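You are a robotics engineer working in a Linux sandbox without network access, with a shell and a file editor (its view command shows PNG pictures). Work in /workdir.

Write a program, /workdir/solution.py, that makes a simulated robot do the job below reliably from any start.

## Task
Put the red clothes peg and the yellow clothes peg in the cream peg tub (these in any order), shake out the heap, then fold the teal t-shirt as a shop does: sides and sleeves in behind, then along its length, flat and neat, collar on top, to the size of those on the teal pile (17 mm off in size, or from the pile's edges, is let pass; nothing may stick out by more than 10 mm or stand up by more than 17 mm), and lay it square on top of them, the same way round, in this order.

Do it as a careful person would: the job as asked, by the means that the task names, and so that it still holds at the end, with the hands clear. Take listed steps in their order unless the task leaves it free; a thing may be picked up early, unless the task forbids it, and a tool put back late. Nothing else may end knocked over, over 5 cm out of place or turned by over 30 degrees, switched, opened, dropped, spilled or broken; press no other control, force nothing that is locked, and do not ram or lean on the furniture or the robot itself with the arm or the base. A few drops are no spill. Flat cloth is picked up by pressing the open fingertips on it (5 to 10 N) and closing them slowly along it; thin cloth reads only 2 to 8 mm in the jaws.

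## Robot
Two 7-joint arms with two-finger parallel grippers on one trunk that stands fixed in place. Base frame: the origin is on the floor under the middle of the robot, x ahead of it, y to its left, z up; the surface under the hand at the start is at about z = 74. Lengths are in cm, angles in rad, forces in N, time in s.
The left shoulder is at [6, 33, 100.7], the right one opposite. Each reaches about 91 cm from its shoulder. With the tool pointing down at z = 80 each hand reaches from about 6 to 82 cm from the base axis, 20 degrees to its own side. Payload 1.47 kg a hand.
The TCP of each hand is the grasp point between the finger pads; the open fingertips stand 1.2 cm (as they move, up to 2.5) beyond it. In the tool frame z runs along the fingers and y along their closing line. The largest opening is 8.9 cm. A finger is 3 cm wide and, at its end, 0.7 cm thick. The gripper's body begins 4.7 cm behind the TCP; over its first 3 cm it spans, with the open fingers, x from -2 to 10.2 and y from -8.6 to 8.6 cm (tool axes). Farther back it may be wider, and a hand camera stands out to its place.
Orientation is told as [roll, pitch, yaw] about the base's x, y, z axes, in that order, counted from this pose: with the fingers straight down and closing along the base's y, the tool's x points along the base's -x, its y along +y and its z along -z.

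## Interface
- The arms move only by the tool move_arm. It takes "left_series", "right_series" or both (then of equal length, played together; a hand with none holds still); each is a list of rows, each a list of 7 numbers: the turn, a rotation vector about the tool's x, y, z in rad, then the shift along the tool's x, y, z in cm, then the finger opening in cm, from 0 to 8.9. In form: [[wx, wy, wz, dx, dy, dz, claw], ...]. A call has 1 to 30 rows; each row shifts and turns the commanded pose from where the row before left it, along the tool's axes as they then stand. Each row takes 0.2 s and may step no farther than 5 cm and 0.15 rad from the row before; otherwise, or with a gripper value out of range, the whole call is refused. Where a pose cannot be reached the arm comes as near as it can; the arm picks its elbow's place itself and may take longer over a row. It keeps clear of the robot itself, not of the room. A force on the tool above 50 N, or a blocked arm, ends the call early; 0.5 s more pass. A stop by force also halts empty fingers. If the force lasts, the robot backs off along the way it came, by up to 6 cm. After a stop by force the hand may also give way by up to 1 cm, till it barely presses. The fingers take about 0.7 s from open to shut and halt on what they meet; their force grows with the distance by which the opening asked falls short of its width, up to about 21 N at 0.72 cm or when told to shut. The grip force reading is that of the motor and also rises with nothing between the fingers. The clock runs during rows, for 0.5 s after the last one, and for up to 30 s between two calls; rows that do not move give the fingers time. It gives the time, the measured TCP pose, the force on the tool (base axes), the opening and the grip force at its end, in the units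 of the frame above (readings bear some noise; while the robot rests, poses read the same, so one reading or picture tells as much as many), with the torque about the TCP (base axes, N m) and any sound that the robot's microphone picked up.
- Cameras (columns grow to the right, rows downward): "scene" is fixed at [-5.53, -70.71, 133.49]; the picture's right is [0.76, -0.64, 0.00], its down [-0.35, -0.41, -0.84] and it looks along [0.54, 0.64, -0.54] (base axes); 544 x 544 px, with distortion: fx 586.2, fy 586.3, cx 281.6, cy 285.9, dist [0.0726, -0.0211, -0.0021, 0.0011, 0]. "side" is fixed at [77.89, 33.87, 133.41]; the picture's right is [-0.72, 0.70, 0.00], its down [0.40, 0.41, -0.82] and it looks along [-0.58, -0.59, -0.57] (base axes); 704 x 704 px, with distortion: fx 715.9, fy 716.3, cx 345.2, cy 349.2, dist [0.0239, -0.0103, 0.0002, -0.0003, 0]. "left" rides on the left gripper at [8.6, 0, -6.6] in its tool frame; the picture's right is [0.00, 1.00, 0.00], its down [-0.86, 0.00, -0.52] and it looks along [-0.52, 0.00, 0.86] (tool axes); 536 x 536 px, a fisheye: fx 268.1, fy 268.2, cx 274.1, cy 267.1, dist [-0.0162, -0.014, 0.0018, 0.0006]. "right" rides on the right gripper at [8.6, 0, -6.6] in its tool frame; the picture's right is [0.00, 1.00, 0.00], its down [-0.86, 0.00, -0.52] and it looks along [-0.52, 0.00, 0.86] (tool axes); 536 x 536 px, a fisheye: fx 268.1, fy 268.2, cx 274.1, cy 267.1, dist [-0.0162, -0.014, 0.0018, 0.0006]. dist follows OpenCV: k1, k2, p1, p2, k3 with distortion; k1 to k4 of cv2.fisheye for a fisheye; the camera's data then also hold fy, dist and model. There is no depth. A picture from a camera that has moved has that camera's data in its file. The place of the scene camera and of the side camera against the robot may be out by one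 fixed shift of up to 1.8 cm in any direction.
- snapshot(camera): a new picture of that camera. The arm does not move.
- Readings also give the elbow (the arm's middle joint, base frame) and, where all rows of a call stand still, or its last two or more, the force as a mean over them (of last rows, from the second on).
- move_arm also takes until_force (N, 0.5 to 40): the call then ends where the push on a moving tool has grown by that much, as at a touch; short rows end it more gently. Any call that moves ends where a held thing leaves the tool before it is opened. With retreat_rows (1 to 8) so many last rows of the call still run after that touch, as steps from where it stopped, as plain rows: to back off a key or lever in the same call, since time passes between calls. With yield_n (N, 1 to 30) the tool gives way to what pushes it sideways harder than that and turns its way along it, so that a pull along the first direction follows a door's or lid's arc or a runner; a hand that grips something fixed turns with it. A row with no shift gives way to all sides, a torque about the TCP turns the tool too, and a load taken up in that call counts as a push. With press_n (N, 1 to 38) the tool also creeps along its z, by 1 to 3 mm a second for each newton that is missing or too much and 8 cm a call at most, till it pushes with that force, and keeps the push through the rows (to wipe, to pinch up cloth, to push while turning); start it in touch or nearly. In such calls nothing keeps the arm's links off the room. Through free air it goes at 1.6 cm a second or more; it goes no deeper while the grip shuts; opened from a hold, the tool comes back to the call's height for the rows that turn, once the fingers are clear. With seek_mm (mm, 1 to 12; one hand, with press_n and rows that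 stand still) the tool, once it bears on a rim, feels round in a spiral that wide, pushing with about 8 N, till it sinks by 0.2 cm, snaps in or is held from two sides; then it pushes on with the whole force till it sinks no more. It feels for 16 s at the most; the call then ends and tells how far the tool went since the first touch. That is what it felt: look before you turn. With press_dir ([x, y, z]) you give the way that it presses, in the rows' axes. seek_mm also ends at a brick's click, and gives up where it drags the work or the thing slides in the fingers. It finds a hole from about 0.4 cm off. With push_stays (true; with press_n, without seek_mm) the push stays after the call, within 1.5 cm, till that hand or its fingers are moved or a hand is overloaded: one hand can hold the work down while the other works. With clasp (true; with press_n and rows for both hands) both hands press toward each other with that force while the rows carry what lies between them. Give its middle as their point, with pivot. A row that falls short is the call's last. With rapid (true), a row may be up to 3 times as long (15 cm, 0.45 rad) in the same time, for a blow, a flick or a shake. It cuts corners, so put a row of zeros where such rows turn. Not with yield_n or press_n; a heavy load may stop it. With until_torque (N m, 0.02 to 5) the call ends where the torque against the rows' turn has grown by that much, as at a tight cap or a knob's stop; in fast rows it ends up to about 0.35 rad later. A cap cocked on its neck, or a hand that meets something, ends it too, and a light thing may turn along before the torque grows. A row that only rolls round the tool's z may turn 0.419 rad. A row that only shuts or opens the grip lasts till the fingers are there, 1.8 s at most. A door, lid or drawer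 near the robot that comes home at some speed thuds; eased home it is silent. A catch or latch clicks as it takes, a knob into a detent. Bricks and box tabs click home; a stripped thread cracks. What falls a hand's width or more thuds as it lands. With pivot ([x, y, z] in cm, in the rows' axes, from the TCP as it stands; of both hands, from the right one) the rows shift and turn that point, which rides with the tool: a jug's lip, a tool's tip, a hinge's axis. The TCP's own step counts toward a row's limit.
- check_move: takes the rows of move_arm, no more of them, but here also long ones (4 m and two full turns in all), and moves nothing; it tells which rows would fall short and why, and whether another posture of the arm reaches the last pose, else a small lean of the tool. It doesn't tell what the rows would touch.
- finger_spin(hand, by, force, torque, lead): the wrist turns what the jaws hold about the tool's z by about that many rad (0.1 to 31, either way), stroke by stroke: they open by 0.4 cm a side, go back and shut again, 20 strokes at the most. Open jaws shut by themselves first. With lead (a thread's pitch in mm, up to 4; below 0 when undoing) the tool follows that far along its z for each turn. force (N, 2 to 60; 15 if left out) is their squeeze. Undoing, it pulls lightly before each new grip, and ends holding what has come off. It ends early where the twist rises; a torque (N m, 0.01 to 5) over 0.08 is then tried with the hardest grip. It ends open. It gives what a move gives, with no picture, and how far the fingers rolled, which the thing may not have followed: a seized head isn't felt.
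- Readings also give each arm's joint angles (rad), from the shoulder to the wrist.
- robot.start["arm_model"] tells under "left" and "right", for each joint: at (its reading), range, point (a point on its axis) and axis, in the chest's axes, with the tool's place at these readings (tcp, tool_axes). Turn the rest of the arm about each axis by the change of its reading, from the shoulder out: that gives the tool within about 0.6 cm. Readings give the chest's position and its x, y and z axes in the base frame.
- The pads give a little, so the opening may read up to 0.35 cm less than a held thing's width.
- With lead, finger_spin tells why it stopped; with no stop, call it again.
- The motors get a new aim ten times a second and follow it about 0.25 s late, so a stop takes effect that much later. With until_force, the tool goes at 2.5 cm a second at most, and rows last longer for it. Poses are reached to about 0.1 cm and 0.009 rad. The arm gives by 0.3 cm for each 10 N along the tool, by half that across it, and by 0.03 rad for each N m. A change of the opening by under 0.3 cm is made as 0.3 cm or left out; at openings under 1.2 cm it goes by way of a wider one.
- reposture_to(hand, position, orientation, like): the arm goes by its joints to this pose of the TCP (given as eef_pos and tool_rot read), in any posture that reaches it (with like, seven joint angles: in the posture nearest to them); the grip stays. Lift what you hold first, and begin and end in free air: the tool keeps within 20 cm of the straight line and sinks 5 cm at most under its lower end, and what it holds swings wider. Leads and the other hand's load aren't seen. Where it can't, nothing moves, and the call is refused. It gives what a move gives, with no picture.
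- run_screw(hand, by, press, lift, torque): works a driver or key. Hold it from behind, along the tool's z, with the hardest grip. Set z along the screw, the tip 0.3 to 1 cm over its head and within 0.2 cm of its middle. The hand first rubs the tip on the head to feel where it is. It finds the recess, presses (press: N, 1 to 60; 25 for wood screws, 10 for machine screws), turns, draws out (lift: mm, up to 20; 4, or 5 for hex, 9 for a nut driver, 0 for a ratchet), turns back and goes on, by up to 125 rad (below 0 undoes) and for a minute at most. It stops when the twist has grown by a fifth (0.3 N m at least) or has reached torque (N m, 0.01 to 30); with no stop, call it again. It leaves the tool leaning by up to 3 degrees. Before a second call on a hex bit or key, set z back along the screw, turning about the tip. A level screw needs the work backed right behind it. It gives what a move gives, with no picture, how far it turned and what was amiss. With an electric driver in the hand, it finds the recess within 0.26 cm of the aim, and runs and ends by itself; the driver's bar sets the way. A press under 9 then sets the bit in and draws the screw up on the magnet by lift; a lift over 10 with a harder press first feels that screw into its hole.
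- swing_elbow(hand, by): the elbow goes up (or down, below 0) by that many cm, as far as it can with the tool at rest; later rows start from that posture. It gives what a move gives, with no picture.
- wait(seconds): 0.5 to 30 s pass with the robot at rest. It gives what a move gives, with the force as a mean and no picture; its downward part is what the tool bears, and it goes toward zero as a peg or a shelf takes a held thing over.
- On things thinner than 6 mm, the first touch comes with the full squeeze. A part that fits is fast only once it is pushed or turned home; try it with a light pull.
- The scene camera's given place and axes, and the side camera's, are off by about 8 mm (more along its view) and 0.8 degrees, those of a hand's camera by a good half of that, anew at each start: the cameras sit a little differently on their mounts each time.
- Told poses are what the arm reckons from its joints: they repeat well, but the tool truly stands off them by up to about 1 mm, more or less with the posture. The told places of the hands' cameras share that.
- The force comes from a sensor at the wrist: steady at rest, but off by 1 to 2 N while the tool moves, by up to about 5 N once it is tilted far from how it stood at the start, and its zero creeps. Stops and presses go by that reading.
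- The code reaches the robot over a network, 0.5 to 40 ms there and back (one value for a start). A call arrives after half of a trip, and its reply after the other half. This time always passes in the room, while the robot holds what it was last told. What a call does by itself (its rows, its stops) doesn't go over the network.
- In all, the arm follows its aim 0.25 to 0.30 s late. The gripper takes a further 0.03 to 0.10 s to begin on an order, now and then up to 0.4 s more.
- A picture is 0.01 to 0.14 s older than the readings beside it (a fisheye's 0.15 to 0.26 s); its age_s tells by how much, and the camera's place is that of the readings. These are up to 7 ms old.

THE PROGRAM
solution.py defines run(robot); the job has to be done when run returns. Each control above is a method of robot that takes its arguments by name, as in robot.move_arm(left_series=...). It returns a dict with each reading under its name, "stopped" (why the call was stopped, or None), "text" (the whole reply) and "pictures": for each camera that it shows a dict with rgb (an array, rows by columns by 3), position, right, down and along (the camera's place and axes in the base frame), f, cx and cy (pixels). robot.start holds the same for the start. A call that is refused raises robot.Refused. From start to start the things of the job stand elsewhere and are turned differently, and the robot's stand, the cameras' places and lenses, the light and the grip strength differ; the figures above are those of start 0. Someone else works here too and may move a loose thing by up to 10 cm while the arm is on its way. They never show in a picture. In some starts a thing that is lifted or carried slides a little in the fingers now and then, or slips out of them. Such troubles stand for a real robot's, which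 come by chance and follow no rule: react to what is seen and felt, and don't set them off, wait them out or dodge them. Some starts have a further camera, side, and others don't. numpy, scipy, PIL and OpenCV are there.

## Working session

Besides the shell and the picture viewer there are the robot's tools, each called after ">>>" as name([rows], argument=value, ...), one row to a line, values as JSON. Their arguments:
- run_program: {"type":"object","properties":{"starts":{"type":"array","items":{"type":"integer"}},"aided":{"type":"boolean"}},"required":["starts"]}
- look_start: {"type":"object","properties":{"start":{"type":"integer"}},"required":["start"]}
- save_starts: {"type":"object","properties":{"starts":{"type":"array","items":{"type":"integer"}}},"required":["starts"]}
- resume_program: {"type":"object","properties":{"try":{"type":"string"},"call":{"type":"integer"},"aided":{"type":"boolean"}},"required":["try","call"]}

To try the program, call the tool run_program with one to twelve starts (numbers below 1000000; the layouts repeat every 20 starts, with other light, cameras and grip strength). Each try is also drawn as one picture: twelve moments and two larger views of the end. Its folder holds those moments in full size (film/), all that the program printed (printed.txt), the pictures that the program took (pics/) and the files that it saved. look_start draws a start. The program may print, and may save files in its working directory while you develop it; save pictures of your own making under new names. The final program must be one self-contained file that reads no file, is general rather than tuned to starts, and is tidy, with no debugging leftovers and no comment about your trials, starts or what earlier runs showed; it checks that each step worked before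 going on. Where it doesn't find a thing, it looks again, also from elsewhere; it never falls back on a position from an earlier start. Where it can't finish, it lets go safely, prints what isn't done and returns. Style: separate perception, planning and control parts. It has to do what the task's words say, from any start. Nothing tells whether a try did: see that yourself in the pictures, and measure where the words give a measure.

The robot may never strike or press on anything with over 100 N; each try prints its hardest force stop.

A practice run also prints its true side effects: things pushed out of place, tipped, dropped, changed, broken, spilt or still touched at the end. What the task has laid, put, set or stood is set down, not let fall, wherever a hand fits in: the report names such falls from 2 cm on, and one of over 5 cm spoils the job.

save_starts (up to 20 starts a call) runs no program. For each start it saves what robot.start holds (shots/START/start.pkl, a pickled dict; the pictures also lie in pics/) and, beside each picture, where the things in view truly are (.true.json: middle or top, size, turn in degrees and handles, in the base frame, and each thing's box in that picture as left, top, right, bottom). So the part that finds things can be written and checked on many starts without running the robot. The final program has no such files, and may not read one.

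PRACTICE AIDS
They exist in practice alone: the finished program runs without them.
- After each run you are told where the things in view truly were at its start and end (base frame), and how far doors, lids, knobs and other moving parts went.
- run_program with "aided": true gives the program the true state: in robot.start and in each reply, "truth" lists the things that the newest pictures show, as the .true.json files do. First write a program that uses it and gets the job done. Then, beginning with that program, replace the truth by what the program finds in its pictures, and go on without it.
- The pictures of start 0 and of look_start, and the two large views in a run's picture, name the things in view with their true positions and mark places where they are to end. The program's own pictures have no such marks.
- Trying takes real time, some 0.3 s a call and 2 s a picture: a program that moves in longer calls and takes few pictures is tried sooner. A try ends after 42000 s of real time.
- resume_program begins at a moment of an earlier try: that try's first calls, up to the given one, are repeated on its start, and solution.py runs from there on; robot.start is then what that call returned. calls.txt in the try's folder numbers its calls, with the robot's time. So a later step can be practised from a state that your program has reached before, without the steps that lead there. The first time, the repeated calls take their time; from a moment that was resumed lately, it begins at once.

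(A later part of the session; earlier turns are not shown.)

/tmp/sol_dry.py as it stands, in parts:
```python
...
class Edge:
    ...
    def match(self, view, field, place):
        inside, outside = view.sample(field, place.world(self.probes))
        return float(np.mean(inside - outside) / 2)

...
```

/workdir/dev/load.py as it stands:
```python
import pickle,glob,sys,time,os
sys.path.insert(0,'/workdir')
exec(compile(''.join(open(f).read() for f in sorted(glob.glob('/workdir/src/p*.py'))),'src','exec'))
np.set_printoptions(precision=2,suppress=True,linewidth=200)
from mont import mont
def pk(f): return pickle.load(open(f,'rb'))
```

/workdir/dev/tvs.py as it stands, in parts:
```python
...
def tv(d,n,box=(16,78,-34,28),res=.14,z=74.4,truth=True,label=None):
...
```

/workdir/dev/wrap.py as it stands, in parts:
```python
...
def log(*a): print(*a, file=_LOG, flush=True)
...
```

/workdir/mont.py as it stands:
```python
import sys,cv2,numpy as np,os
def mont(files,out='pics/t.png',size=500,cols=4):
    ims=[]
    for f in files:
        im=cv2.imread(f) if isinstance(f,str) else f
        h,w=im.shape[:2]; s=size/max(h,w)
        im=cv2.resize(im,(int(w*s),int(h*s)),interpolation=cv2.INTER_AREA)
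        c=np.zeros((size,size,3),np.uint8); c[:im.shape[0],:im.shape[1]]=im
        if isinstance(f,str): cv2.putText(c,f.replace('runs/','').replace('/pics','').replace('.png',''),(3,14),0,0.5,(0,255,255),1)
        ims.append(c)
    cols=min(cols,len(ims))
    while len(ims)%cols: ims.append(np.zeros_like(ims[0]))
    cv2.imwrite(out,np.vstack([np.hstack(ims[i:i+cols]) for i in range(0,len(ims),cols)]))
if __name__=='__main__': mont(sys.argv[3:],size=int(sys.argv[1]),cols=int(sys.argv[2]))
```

View /workdir/pics/t.png

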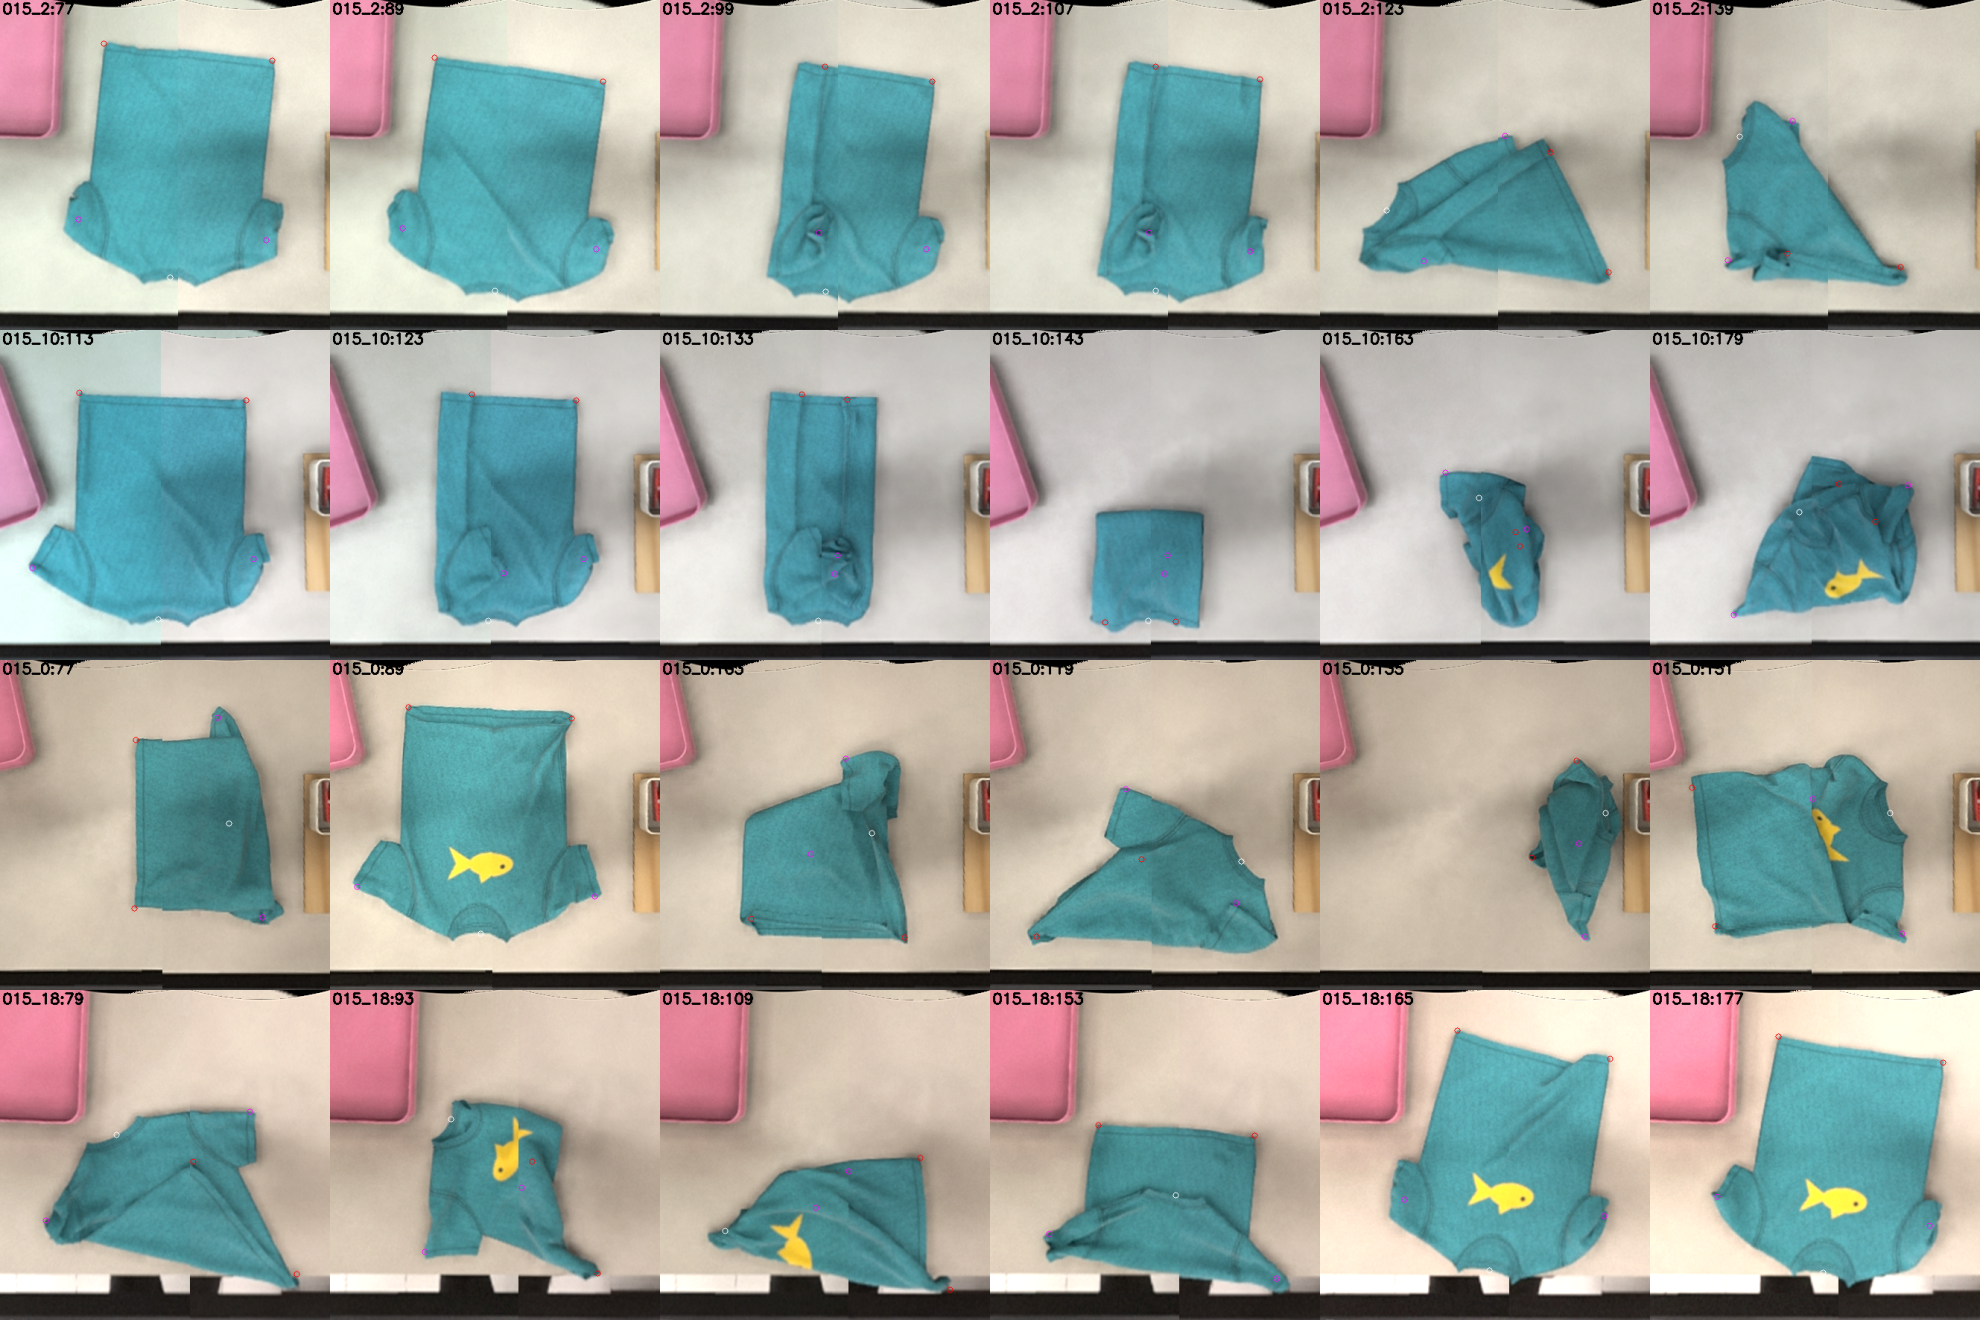

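```bash
cd /workdir && cat > dev/zs.py <<'E'
import sys,re
for s in sys.argv[2:]:
    o=[]
    for l in open(f'runs/{sys.argv[1]}_start{s}/log.txt'):
        m=re.match(r"#(\d+) snap right (\S*) .*'lies_open': ([\d.]+), 'top_z': ([\d.]+)",l)
        if m: o.append(f"{m[1]}:{m[2].split('/')[0][:5]} {m[4]}")
    print(s,' | '.join(o[-11:]))
E
python dev/zs.py 015 16 17 8 13 15 1; python dev/zs.py 015 10 2 | head -0; grep -o "^#1[1-4]3 snap right.*" runs/015_start10/log.txt | sed 's/own_corners.*lies/lies/'; ls runs/015_start16/o*.jpg | tail -22 | xargs -n1 basename | tr '\n' ' '; python mont.py 490 4 $(ls runs/015_start16/o*.jpg | tail -12)
```

```text
16 89:turn_ 79.0 | 101:sprea 77.7 | 113:sprea 77.3 | 123:fold_ 78.2 | 133:fold_ 78.2 | 143:fold_ 78.4 | 146:look_ 78.4 | 152:look_ 78.4 | 156:stack 78.4 | 169:look_ 82.8 | 175:put_b 82.8
17 79:sprea 77.9 | 91:sprea 77.0 | 103:sprea 76.7 | 113:fold_ 77.2 | 123:fold_ 77.4 | 133:fold_ 77.8 | 136:look_ 77.8 | 142:look_ 77.8 | 146:stack 77.8 | 159:look_ 82.5 | 165:put_b 82.4
8 89:turn_ 78.3 | 101:sprea 77.8 | 113:sprea 76.1 | 123:fold_ 77.0 | 133:fold_ 77.5 | 143:fold_ 77.9 | 146:look_ 77.9 | 152:look_ 77.9 | 156:stack 77.9 | 169:look_ 82.7 | 175:put_b 82.7
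13 89:turn_ 77.9 | 101:sprea 76.7 | 113:sprea 77.4 | 123:fold_ 78.2 | 133:fold_ 78.1 | 143:fold_ 79.0 | 146:look_ 79.0 | 152:look_ 79.0 | 156:stack 79.0 | 169:look_ 83.0 | 175:put_b 83.0
15 97:sprea 77.2 | 109:sprea 77.2 | 121:sprea 77.4 | 131:fold_ 78.1 | 141:fold_ 78.0 | 151:fold_ 77.7 | 154:look_ 77.7 | 160:look_ 77.7 | 164:stack 77.7 | 177:look_ 82.7 | 183:put_b 82.7
1 153:turn_ 78.2 | 165:sprea 76.7 | 177:sprea 76.3 | 187:fold_ 77.0 | 197:fold_ 77.6 | 207:fold_ 78.0 | 210:look_ 78.0 | 216:look_ 78.0 | 220:stack 78.0 | 233:look_ 82.5 | 239:put_b 82.5
#113 snap right spread_out/look_at_shirt {'lies_open': 0.95, 'top_z': 78.1}
#123 snap right fold_over/look_at_shirt {'lies_open': 0.76, 'top_z': 78.1}
#133 snap right fold_over/look_at_shirt {'lies_open': 0.58, 'top_z': 78.4}
#143 snap right spread_out/look_at_shirt {'lies_open': 0.3, 'top_z': 77.6}
o102_look.jpg o106_take_up.jpg o108_lay_down.jpg o110_lay_down.jpg o114_look.jpg o118_fold_over.jpg o120_fold_over.jpg o124_look.jpg o128_fold_over.jpg o130_fold_over.jpg o134_look.jpg o138_fold_over.jpg o140_fold_over.jpg o144_look.jpg o147_look.jpg o153_look.jpg o157_look.jpg o161_stack.jpg o163_stack.jpg o165_stack.jpg o167_stack.jpg o170_look.jpg Exception ignored on flushing sys.stdout:
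BrokenPipeError: [Errno 32] Broken pipe
```

View /workdir/pics/t.png

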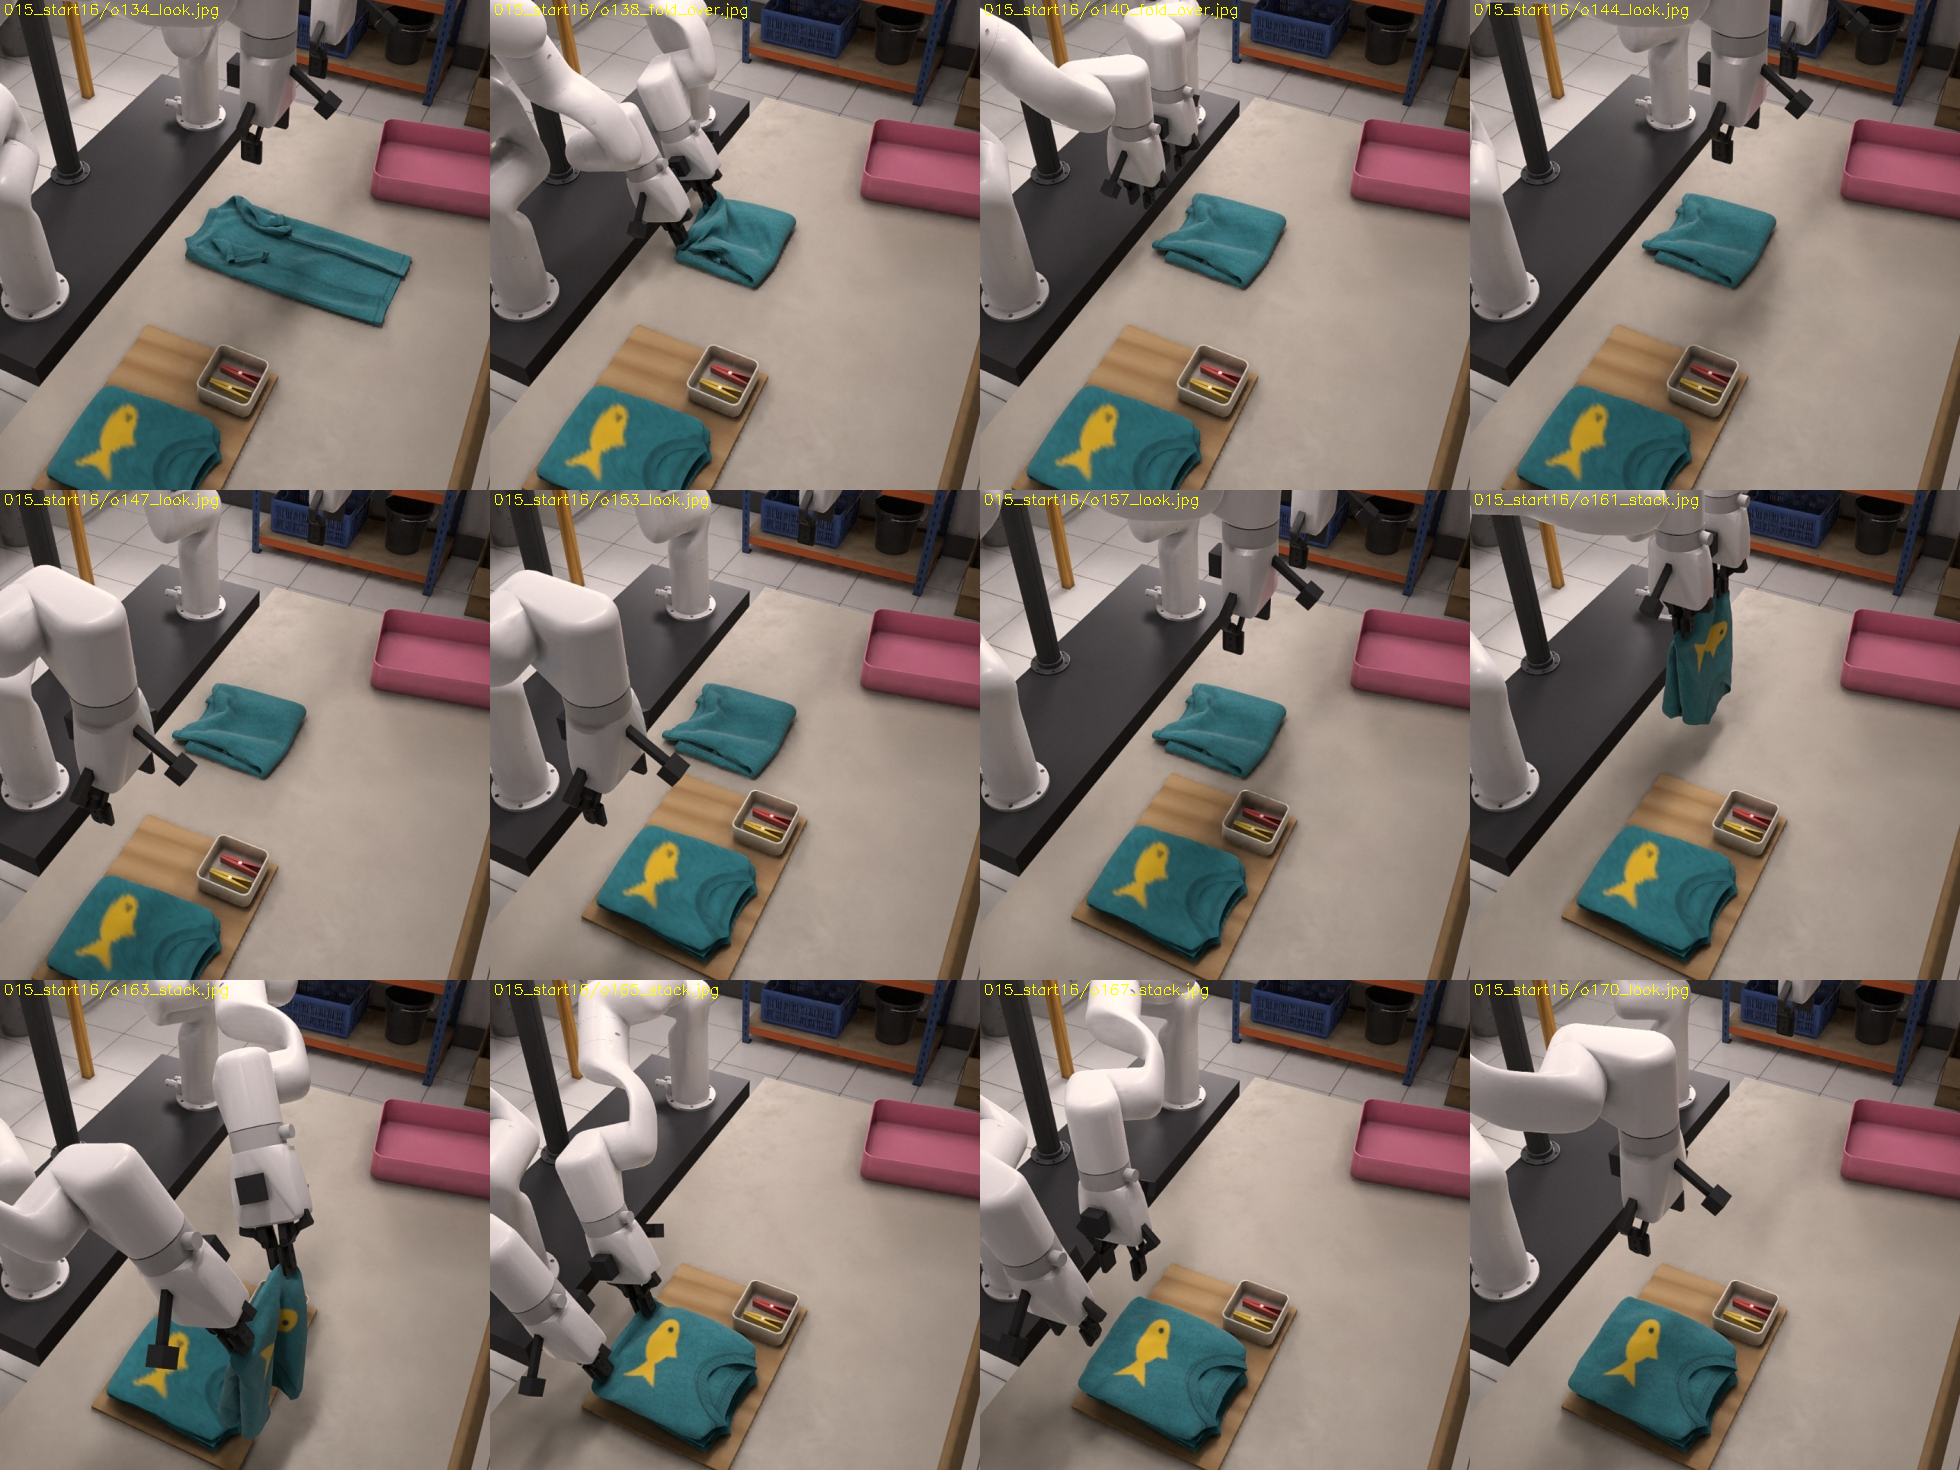

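```bash
cd /workdir && cat > /tmp/z.py <<'E'
exec(open('/workdir/dev/tvs.py').read().split("if __name__")[0])
ims=[]
for a in sys.argv[1:]:
    r,s,ns=a.split(':')
    for n in ns.split(','):
        im=tv(f'runs/{r}_start{s}',int(n),box=(21,47,-28,24),res=.08,z=74.8)
        g=im.astype(np.float32); b=cv2.GaussianBlur(g,(0,0),12); im=np.clip(g+0.9*(cv2.GaussianBlur(g,(0,0),1)-b),0,255).astype(np.uint8); ims.append(im)
while len(ims)%3: ims.append(ims[0]*0)
cv2.imwrite('pics/t.png',np.vstack([np.hstack(ims[i:i+3]) for i in range(0,len(ims),3)]))
E
cp /tmp/z.py dev/zoom.py; python dev/zoom.py 015:8:113,123,133 015:10:113,123,133 015:17:103,113,123 015:1:177,187,197 015:15:121,131,141
```

```text
(no output)
```

View /workdir/pics/t.png

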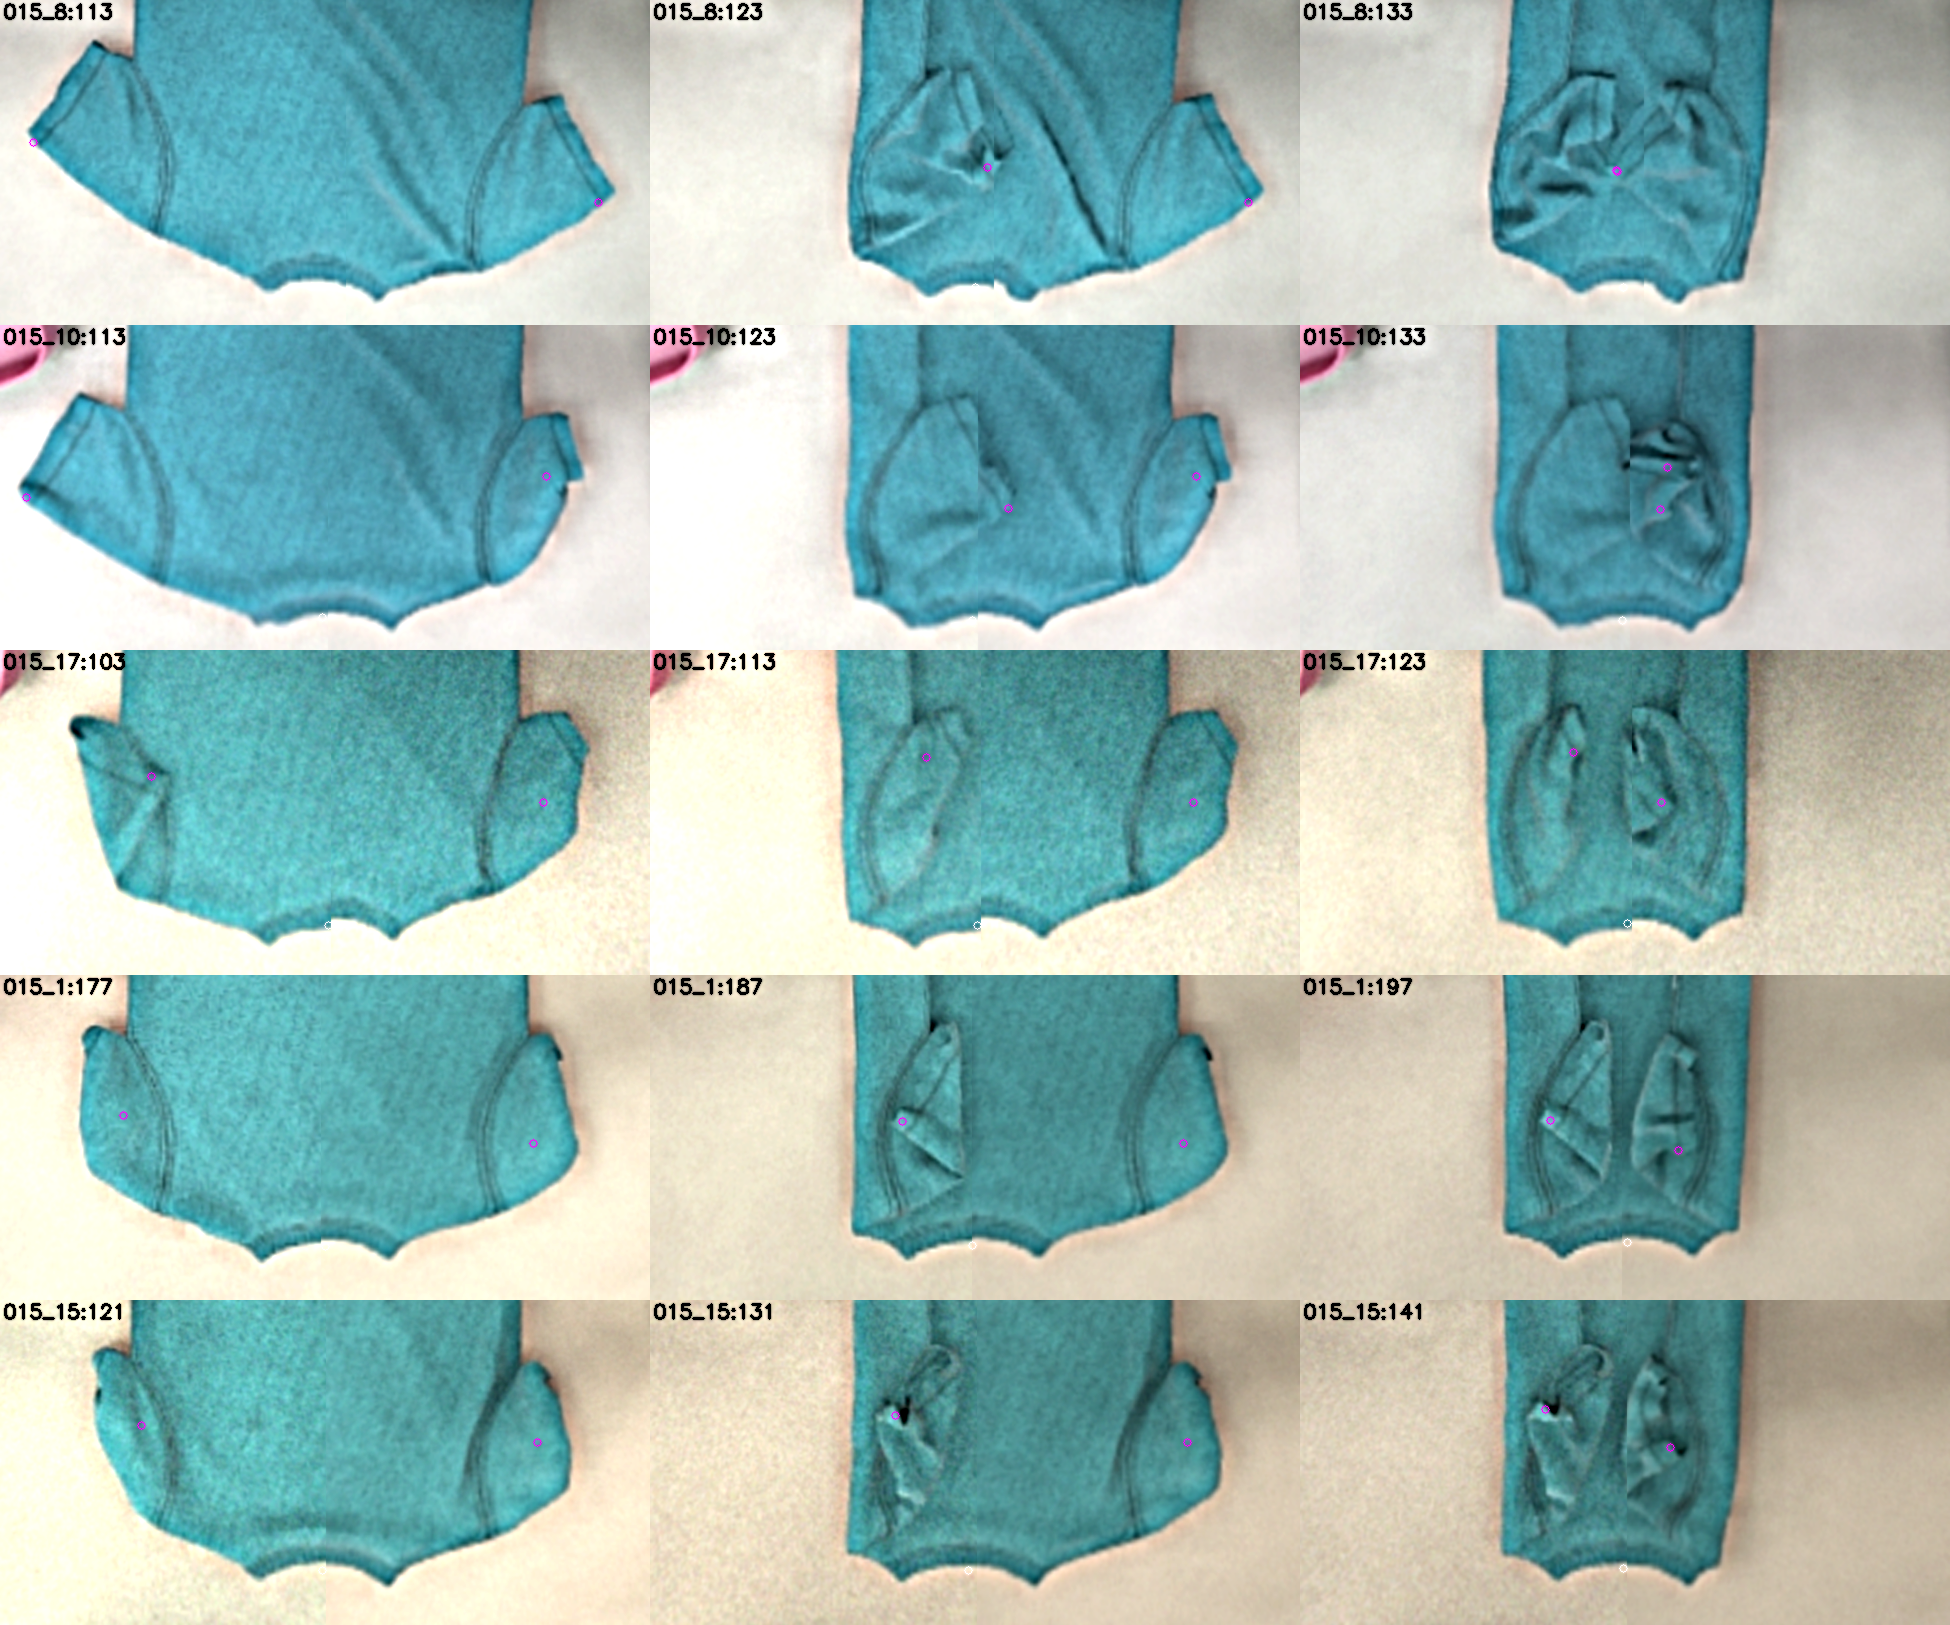

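```bash
cd /workdir && cat > /tmp/y.py <<'E'
import cv2,glob,json,numpy as np,sys,pickle
from mont import mont
ims=[]
for s in (16,17,8,13,15,1):
    d=f'runs/015_start{s}'
    f=sorted(glob.glob(d+'/pics/*_s*.png'))[-1]; j=json.load(open(f[:-4]+'.json')); im=cv2.imread(f)
    c=np.array([46,-41,80.])-j['position']; u=j['cx']+j['f']*(c@j['right'])/(c@j['along']); v=j['cy']+j['f']*(c@j['down'])/(c@j['along']); r=int(j['f']*19/(c@j['along']))
    u,v=int(u),int(v); ims.append(cv2.resize(im[max(v-r,0):v+r,max(u-r,0):u+r],None,fx=3,fy=3,interpolation=cv2.INTER_CUBIC)); print(f)
mont([np.clip(i*1.6,0,255).astype(np.uint8) for i in ims],size=600,cols=3)
E
PYTHONPATH=. python /tmp/y.py; grep -h "^#\(77\|89\) snap right" runs/015_start{0,16,10,8,13,6}/log.txt | sed 's/own_corners.*lies/lies/'
```

```text
#77 snap right turn_round/look_at_shirt {'lies_open': 0.54, 'top_z': 78.4}
#89 snap right spread_out/look_at_shirt {'lies_open': 0.94, 'top_z': 77.4}
#77 snap right spread_out/look_at_shirt {'lies_open': 0.95, 'top_z': 76.6}
#89 snap right turn_round/look_at_shirt {'lies_open': 0.58, 'top_z': 79.0}
#77 snap right spread_out/look_at_shirt {'lies_open': 0.97, 'top_z': 76.3}
#89 snap right turn_round/look_at_shirt {'lies_open': 0.61, 'top_z': 78.2}
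#77 snap right spread_out/look_at_shirt {'lies_open': 0.97, 'top_z': 76.1}
#89 snap right turn_round/look_at_shirt {'lies_open': 0.58, 'top_z': 78.3}
#77 snap right spread_out/look_at_shirt {'lies_open': 0.95, 'top_z': 76.0}
#89 snap right turn_round/look_at_shirt {'lies_open': 0.59, 'top_z': 77.9}
#77 snap right turn_round/look_at_shirt {'lies_open': 0.56, 'top_z': 77.8}
#89 snap right spread_out/look_at_shirt {'lies_open': 0.99, 'top_z': 76.6}Traceback (most recent call last):
  File "/tmp/y.py", line 1, in <module>
    import cv2,glob,json,numpy as np,sys,pickle
ModuleNotFoundError: No module named 'cv2'
```

View /workdir/pics/t.png

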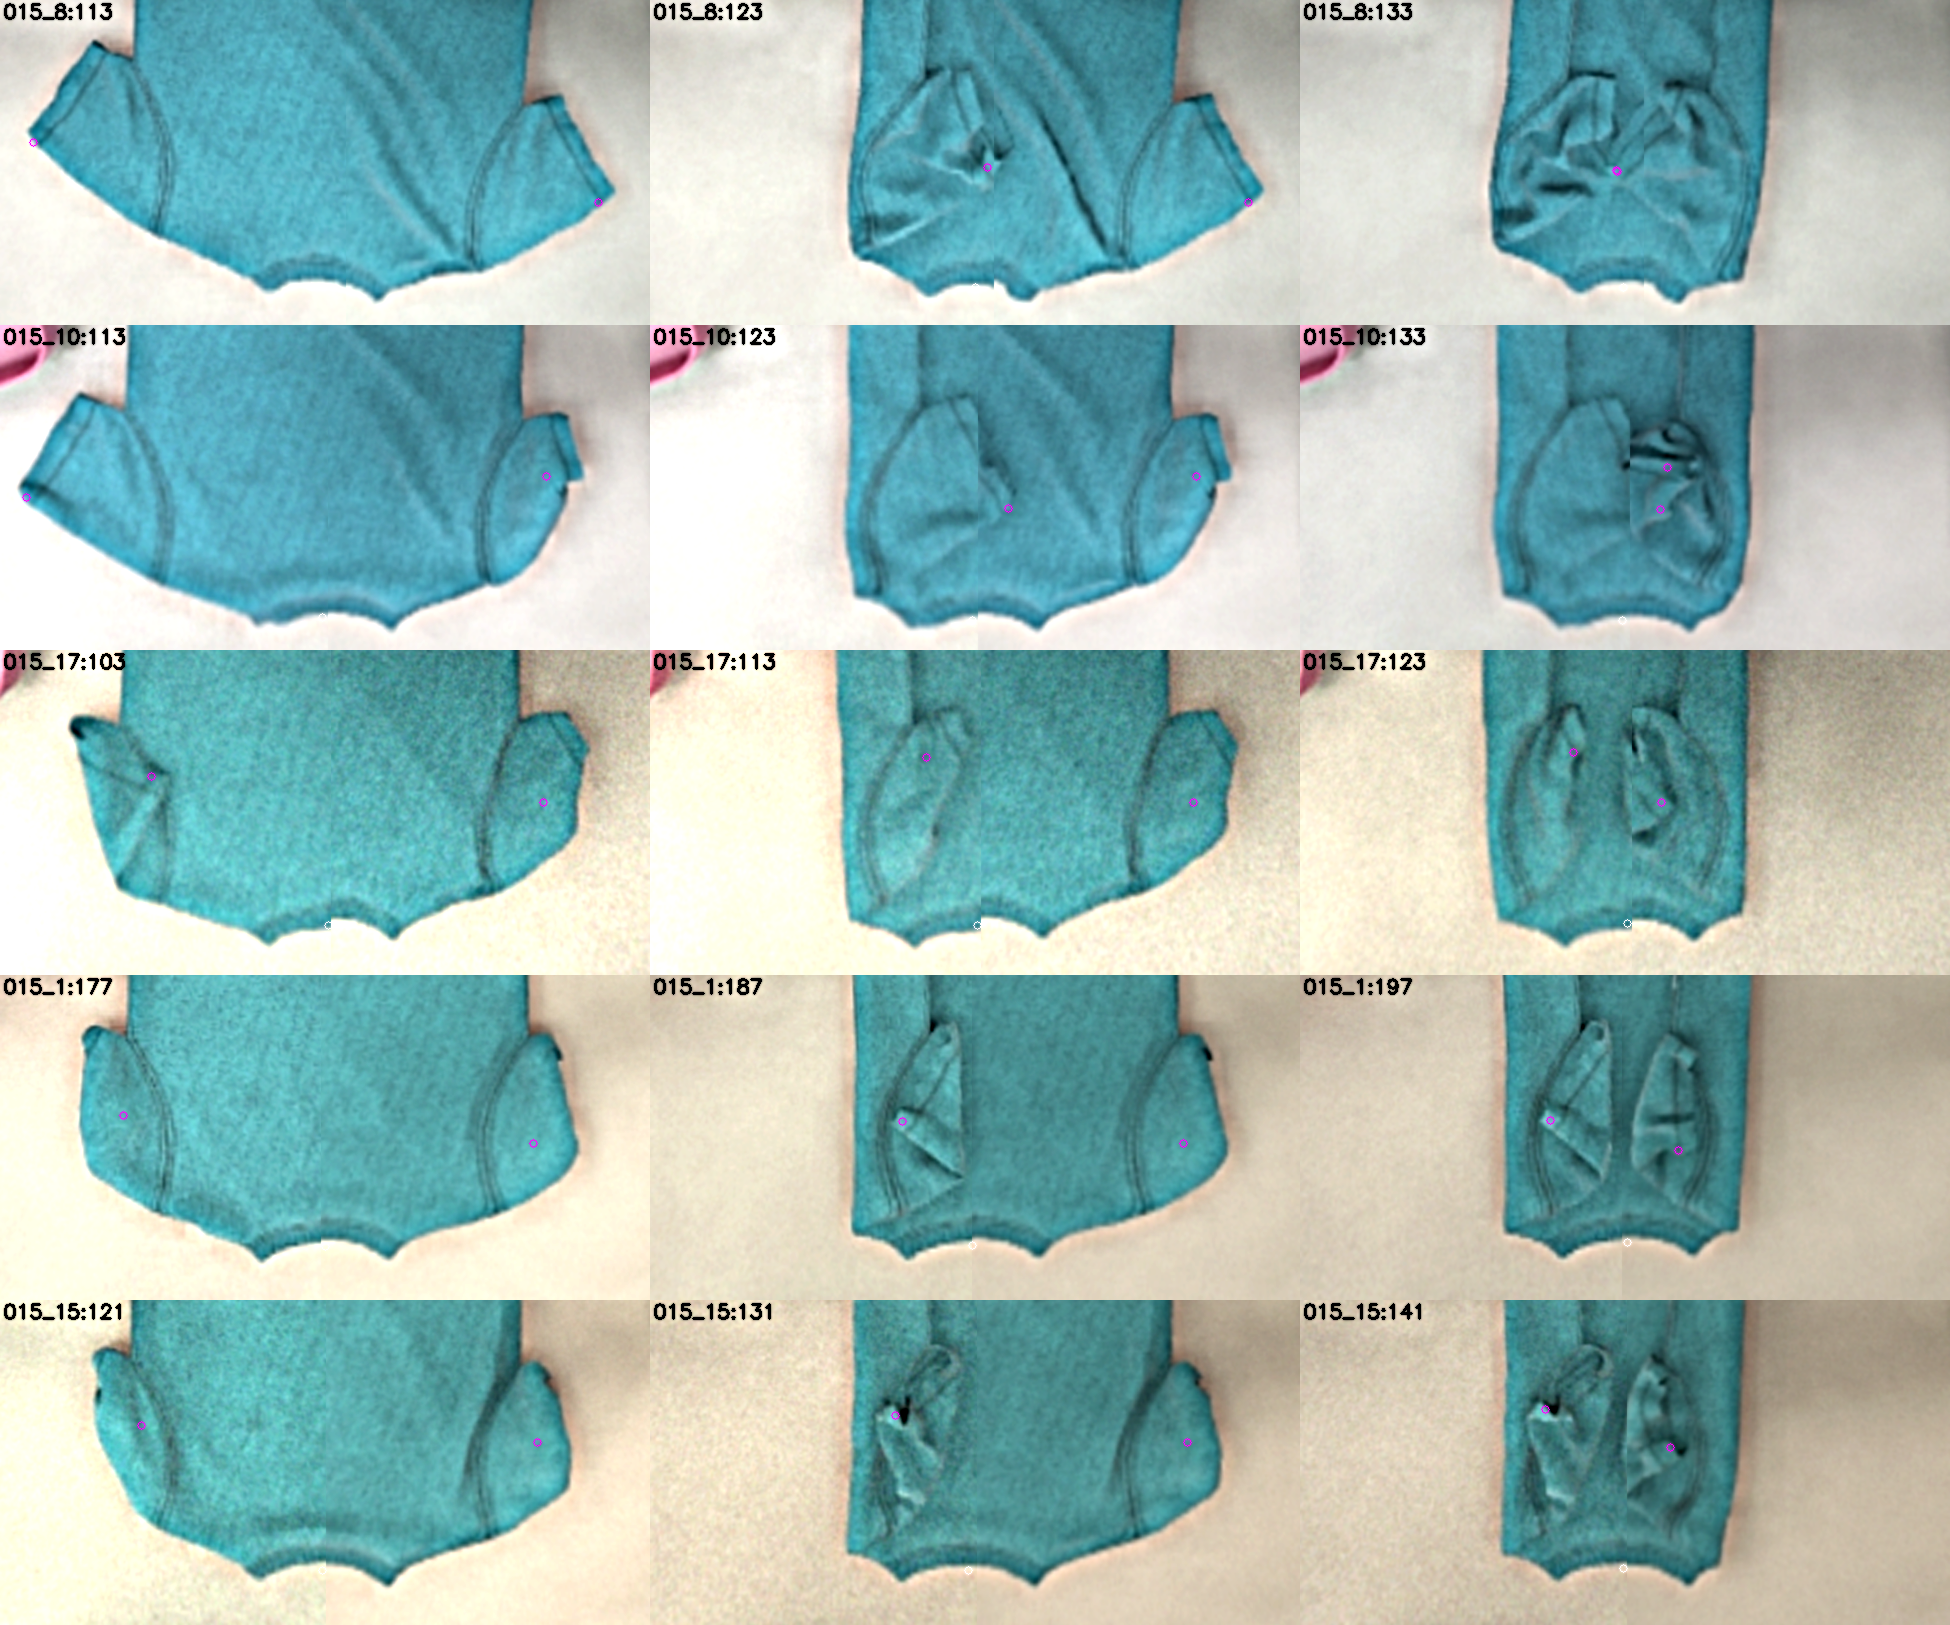

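```bash
cd /workdir && cp /tmp/y.py ./sidev.py && python sidev.py
```

```text
runs/015_start16/pics/200_side.png
runs/015_start17/pics/187_side.png
runs/015_start8/pics/199_side.png
runs/015_start13/pics/200_side.png
runs/015_start15/pics/209_side.png
runs/015_start1/pics/269_side.png
```

View /workdir/pics/t.png

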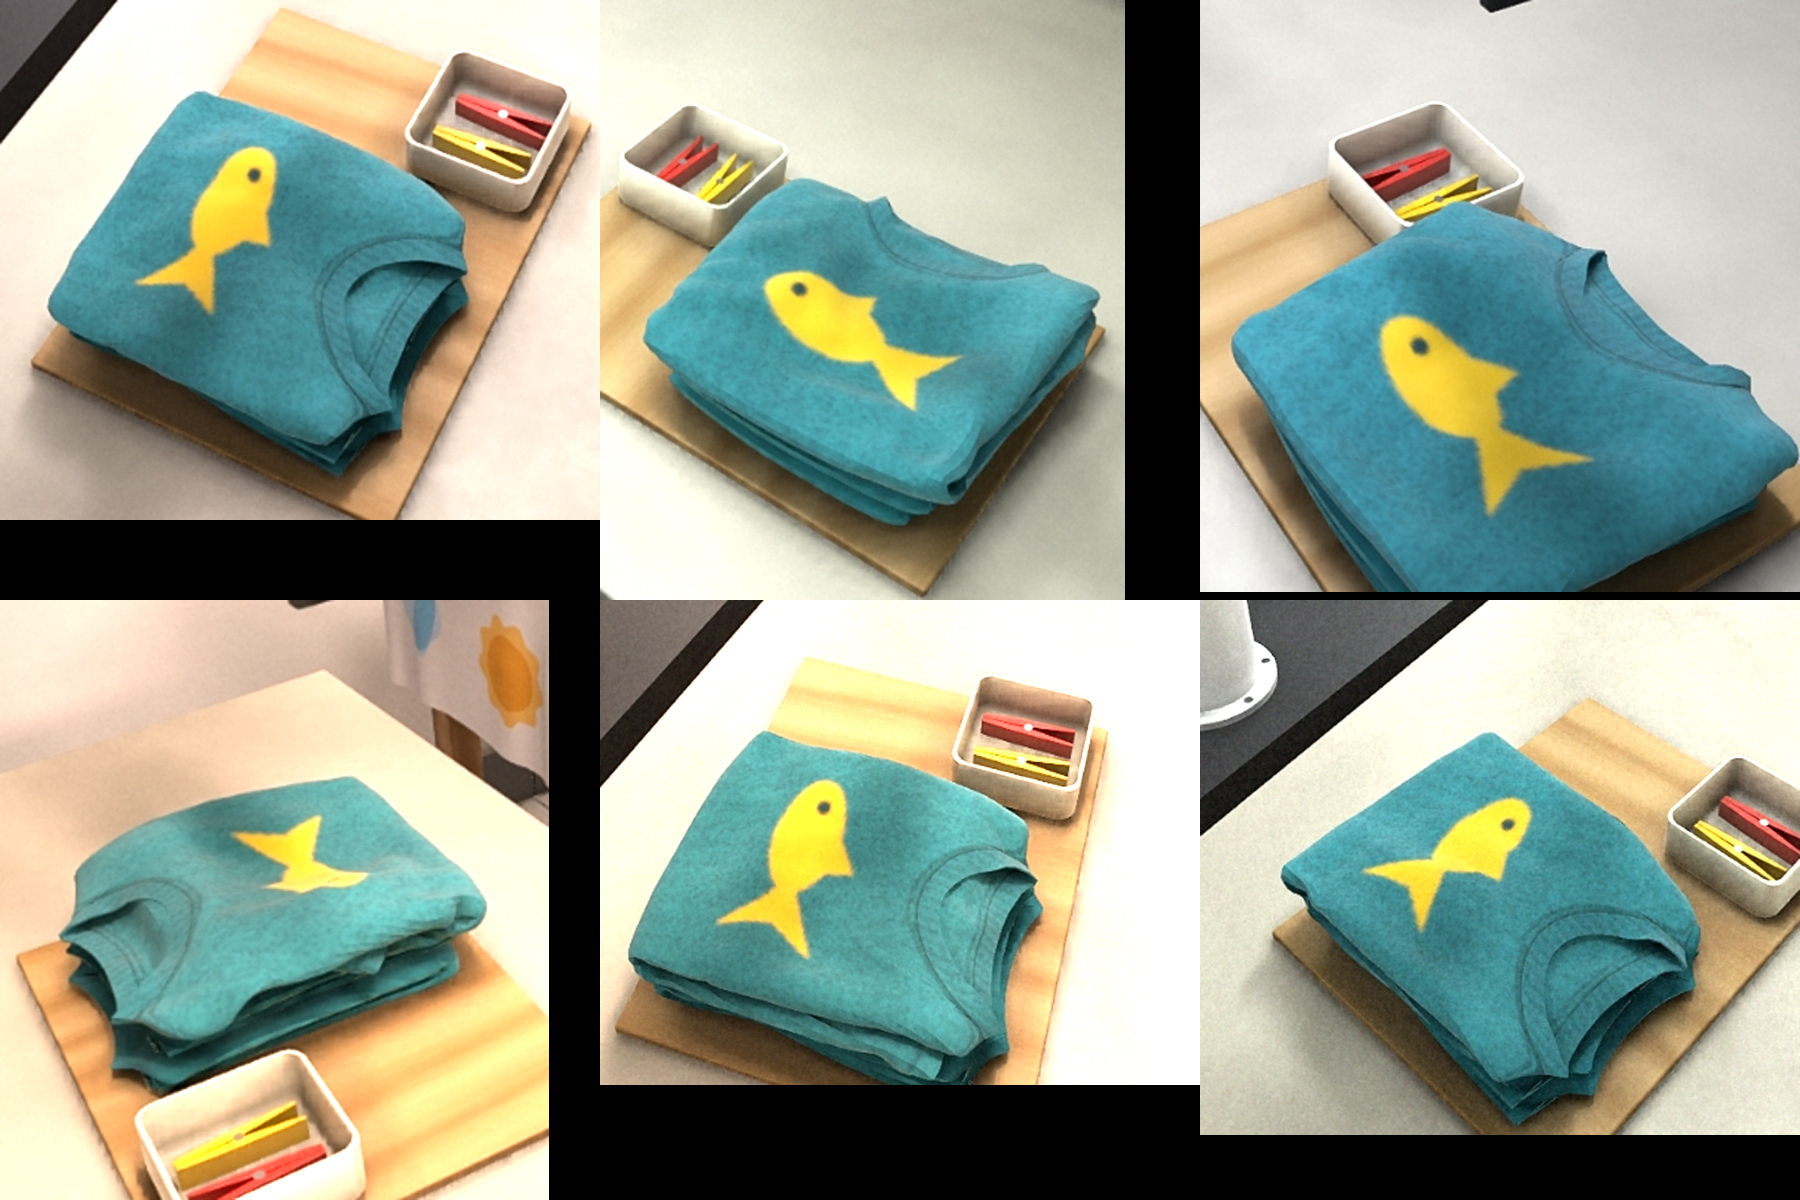

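```bash
cd /workdir && python mont.py 480 4 runs/015_start2/o0{70,72}* runs/015_start2/o082* runs/015_start17/o084* runs/015_start16/o070* runs/015_start16/o094* runs/015_start16/o106* runs/015_start10/o070* runs/015_start8/o070* runs/015_start13/o070* runs/015_start6/o082* runs/015_start0/o082*; cp pics/t.png pics/u.png; python dev/tvs.py 330 6 015:2:77 015:17:91 015:15:91,109 015:1:89,165 015:0:89 015:6:89 015:16:77,101 015:8:77,101 015:10:77,101 015:13:77,101 015:18:165 015:3:91
```

```text
(no output)
```

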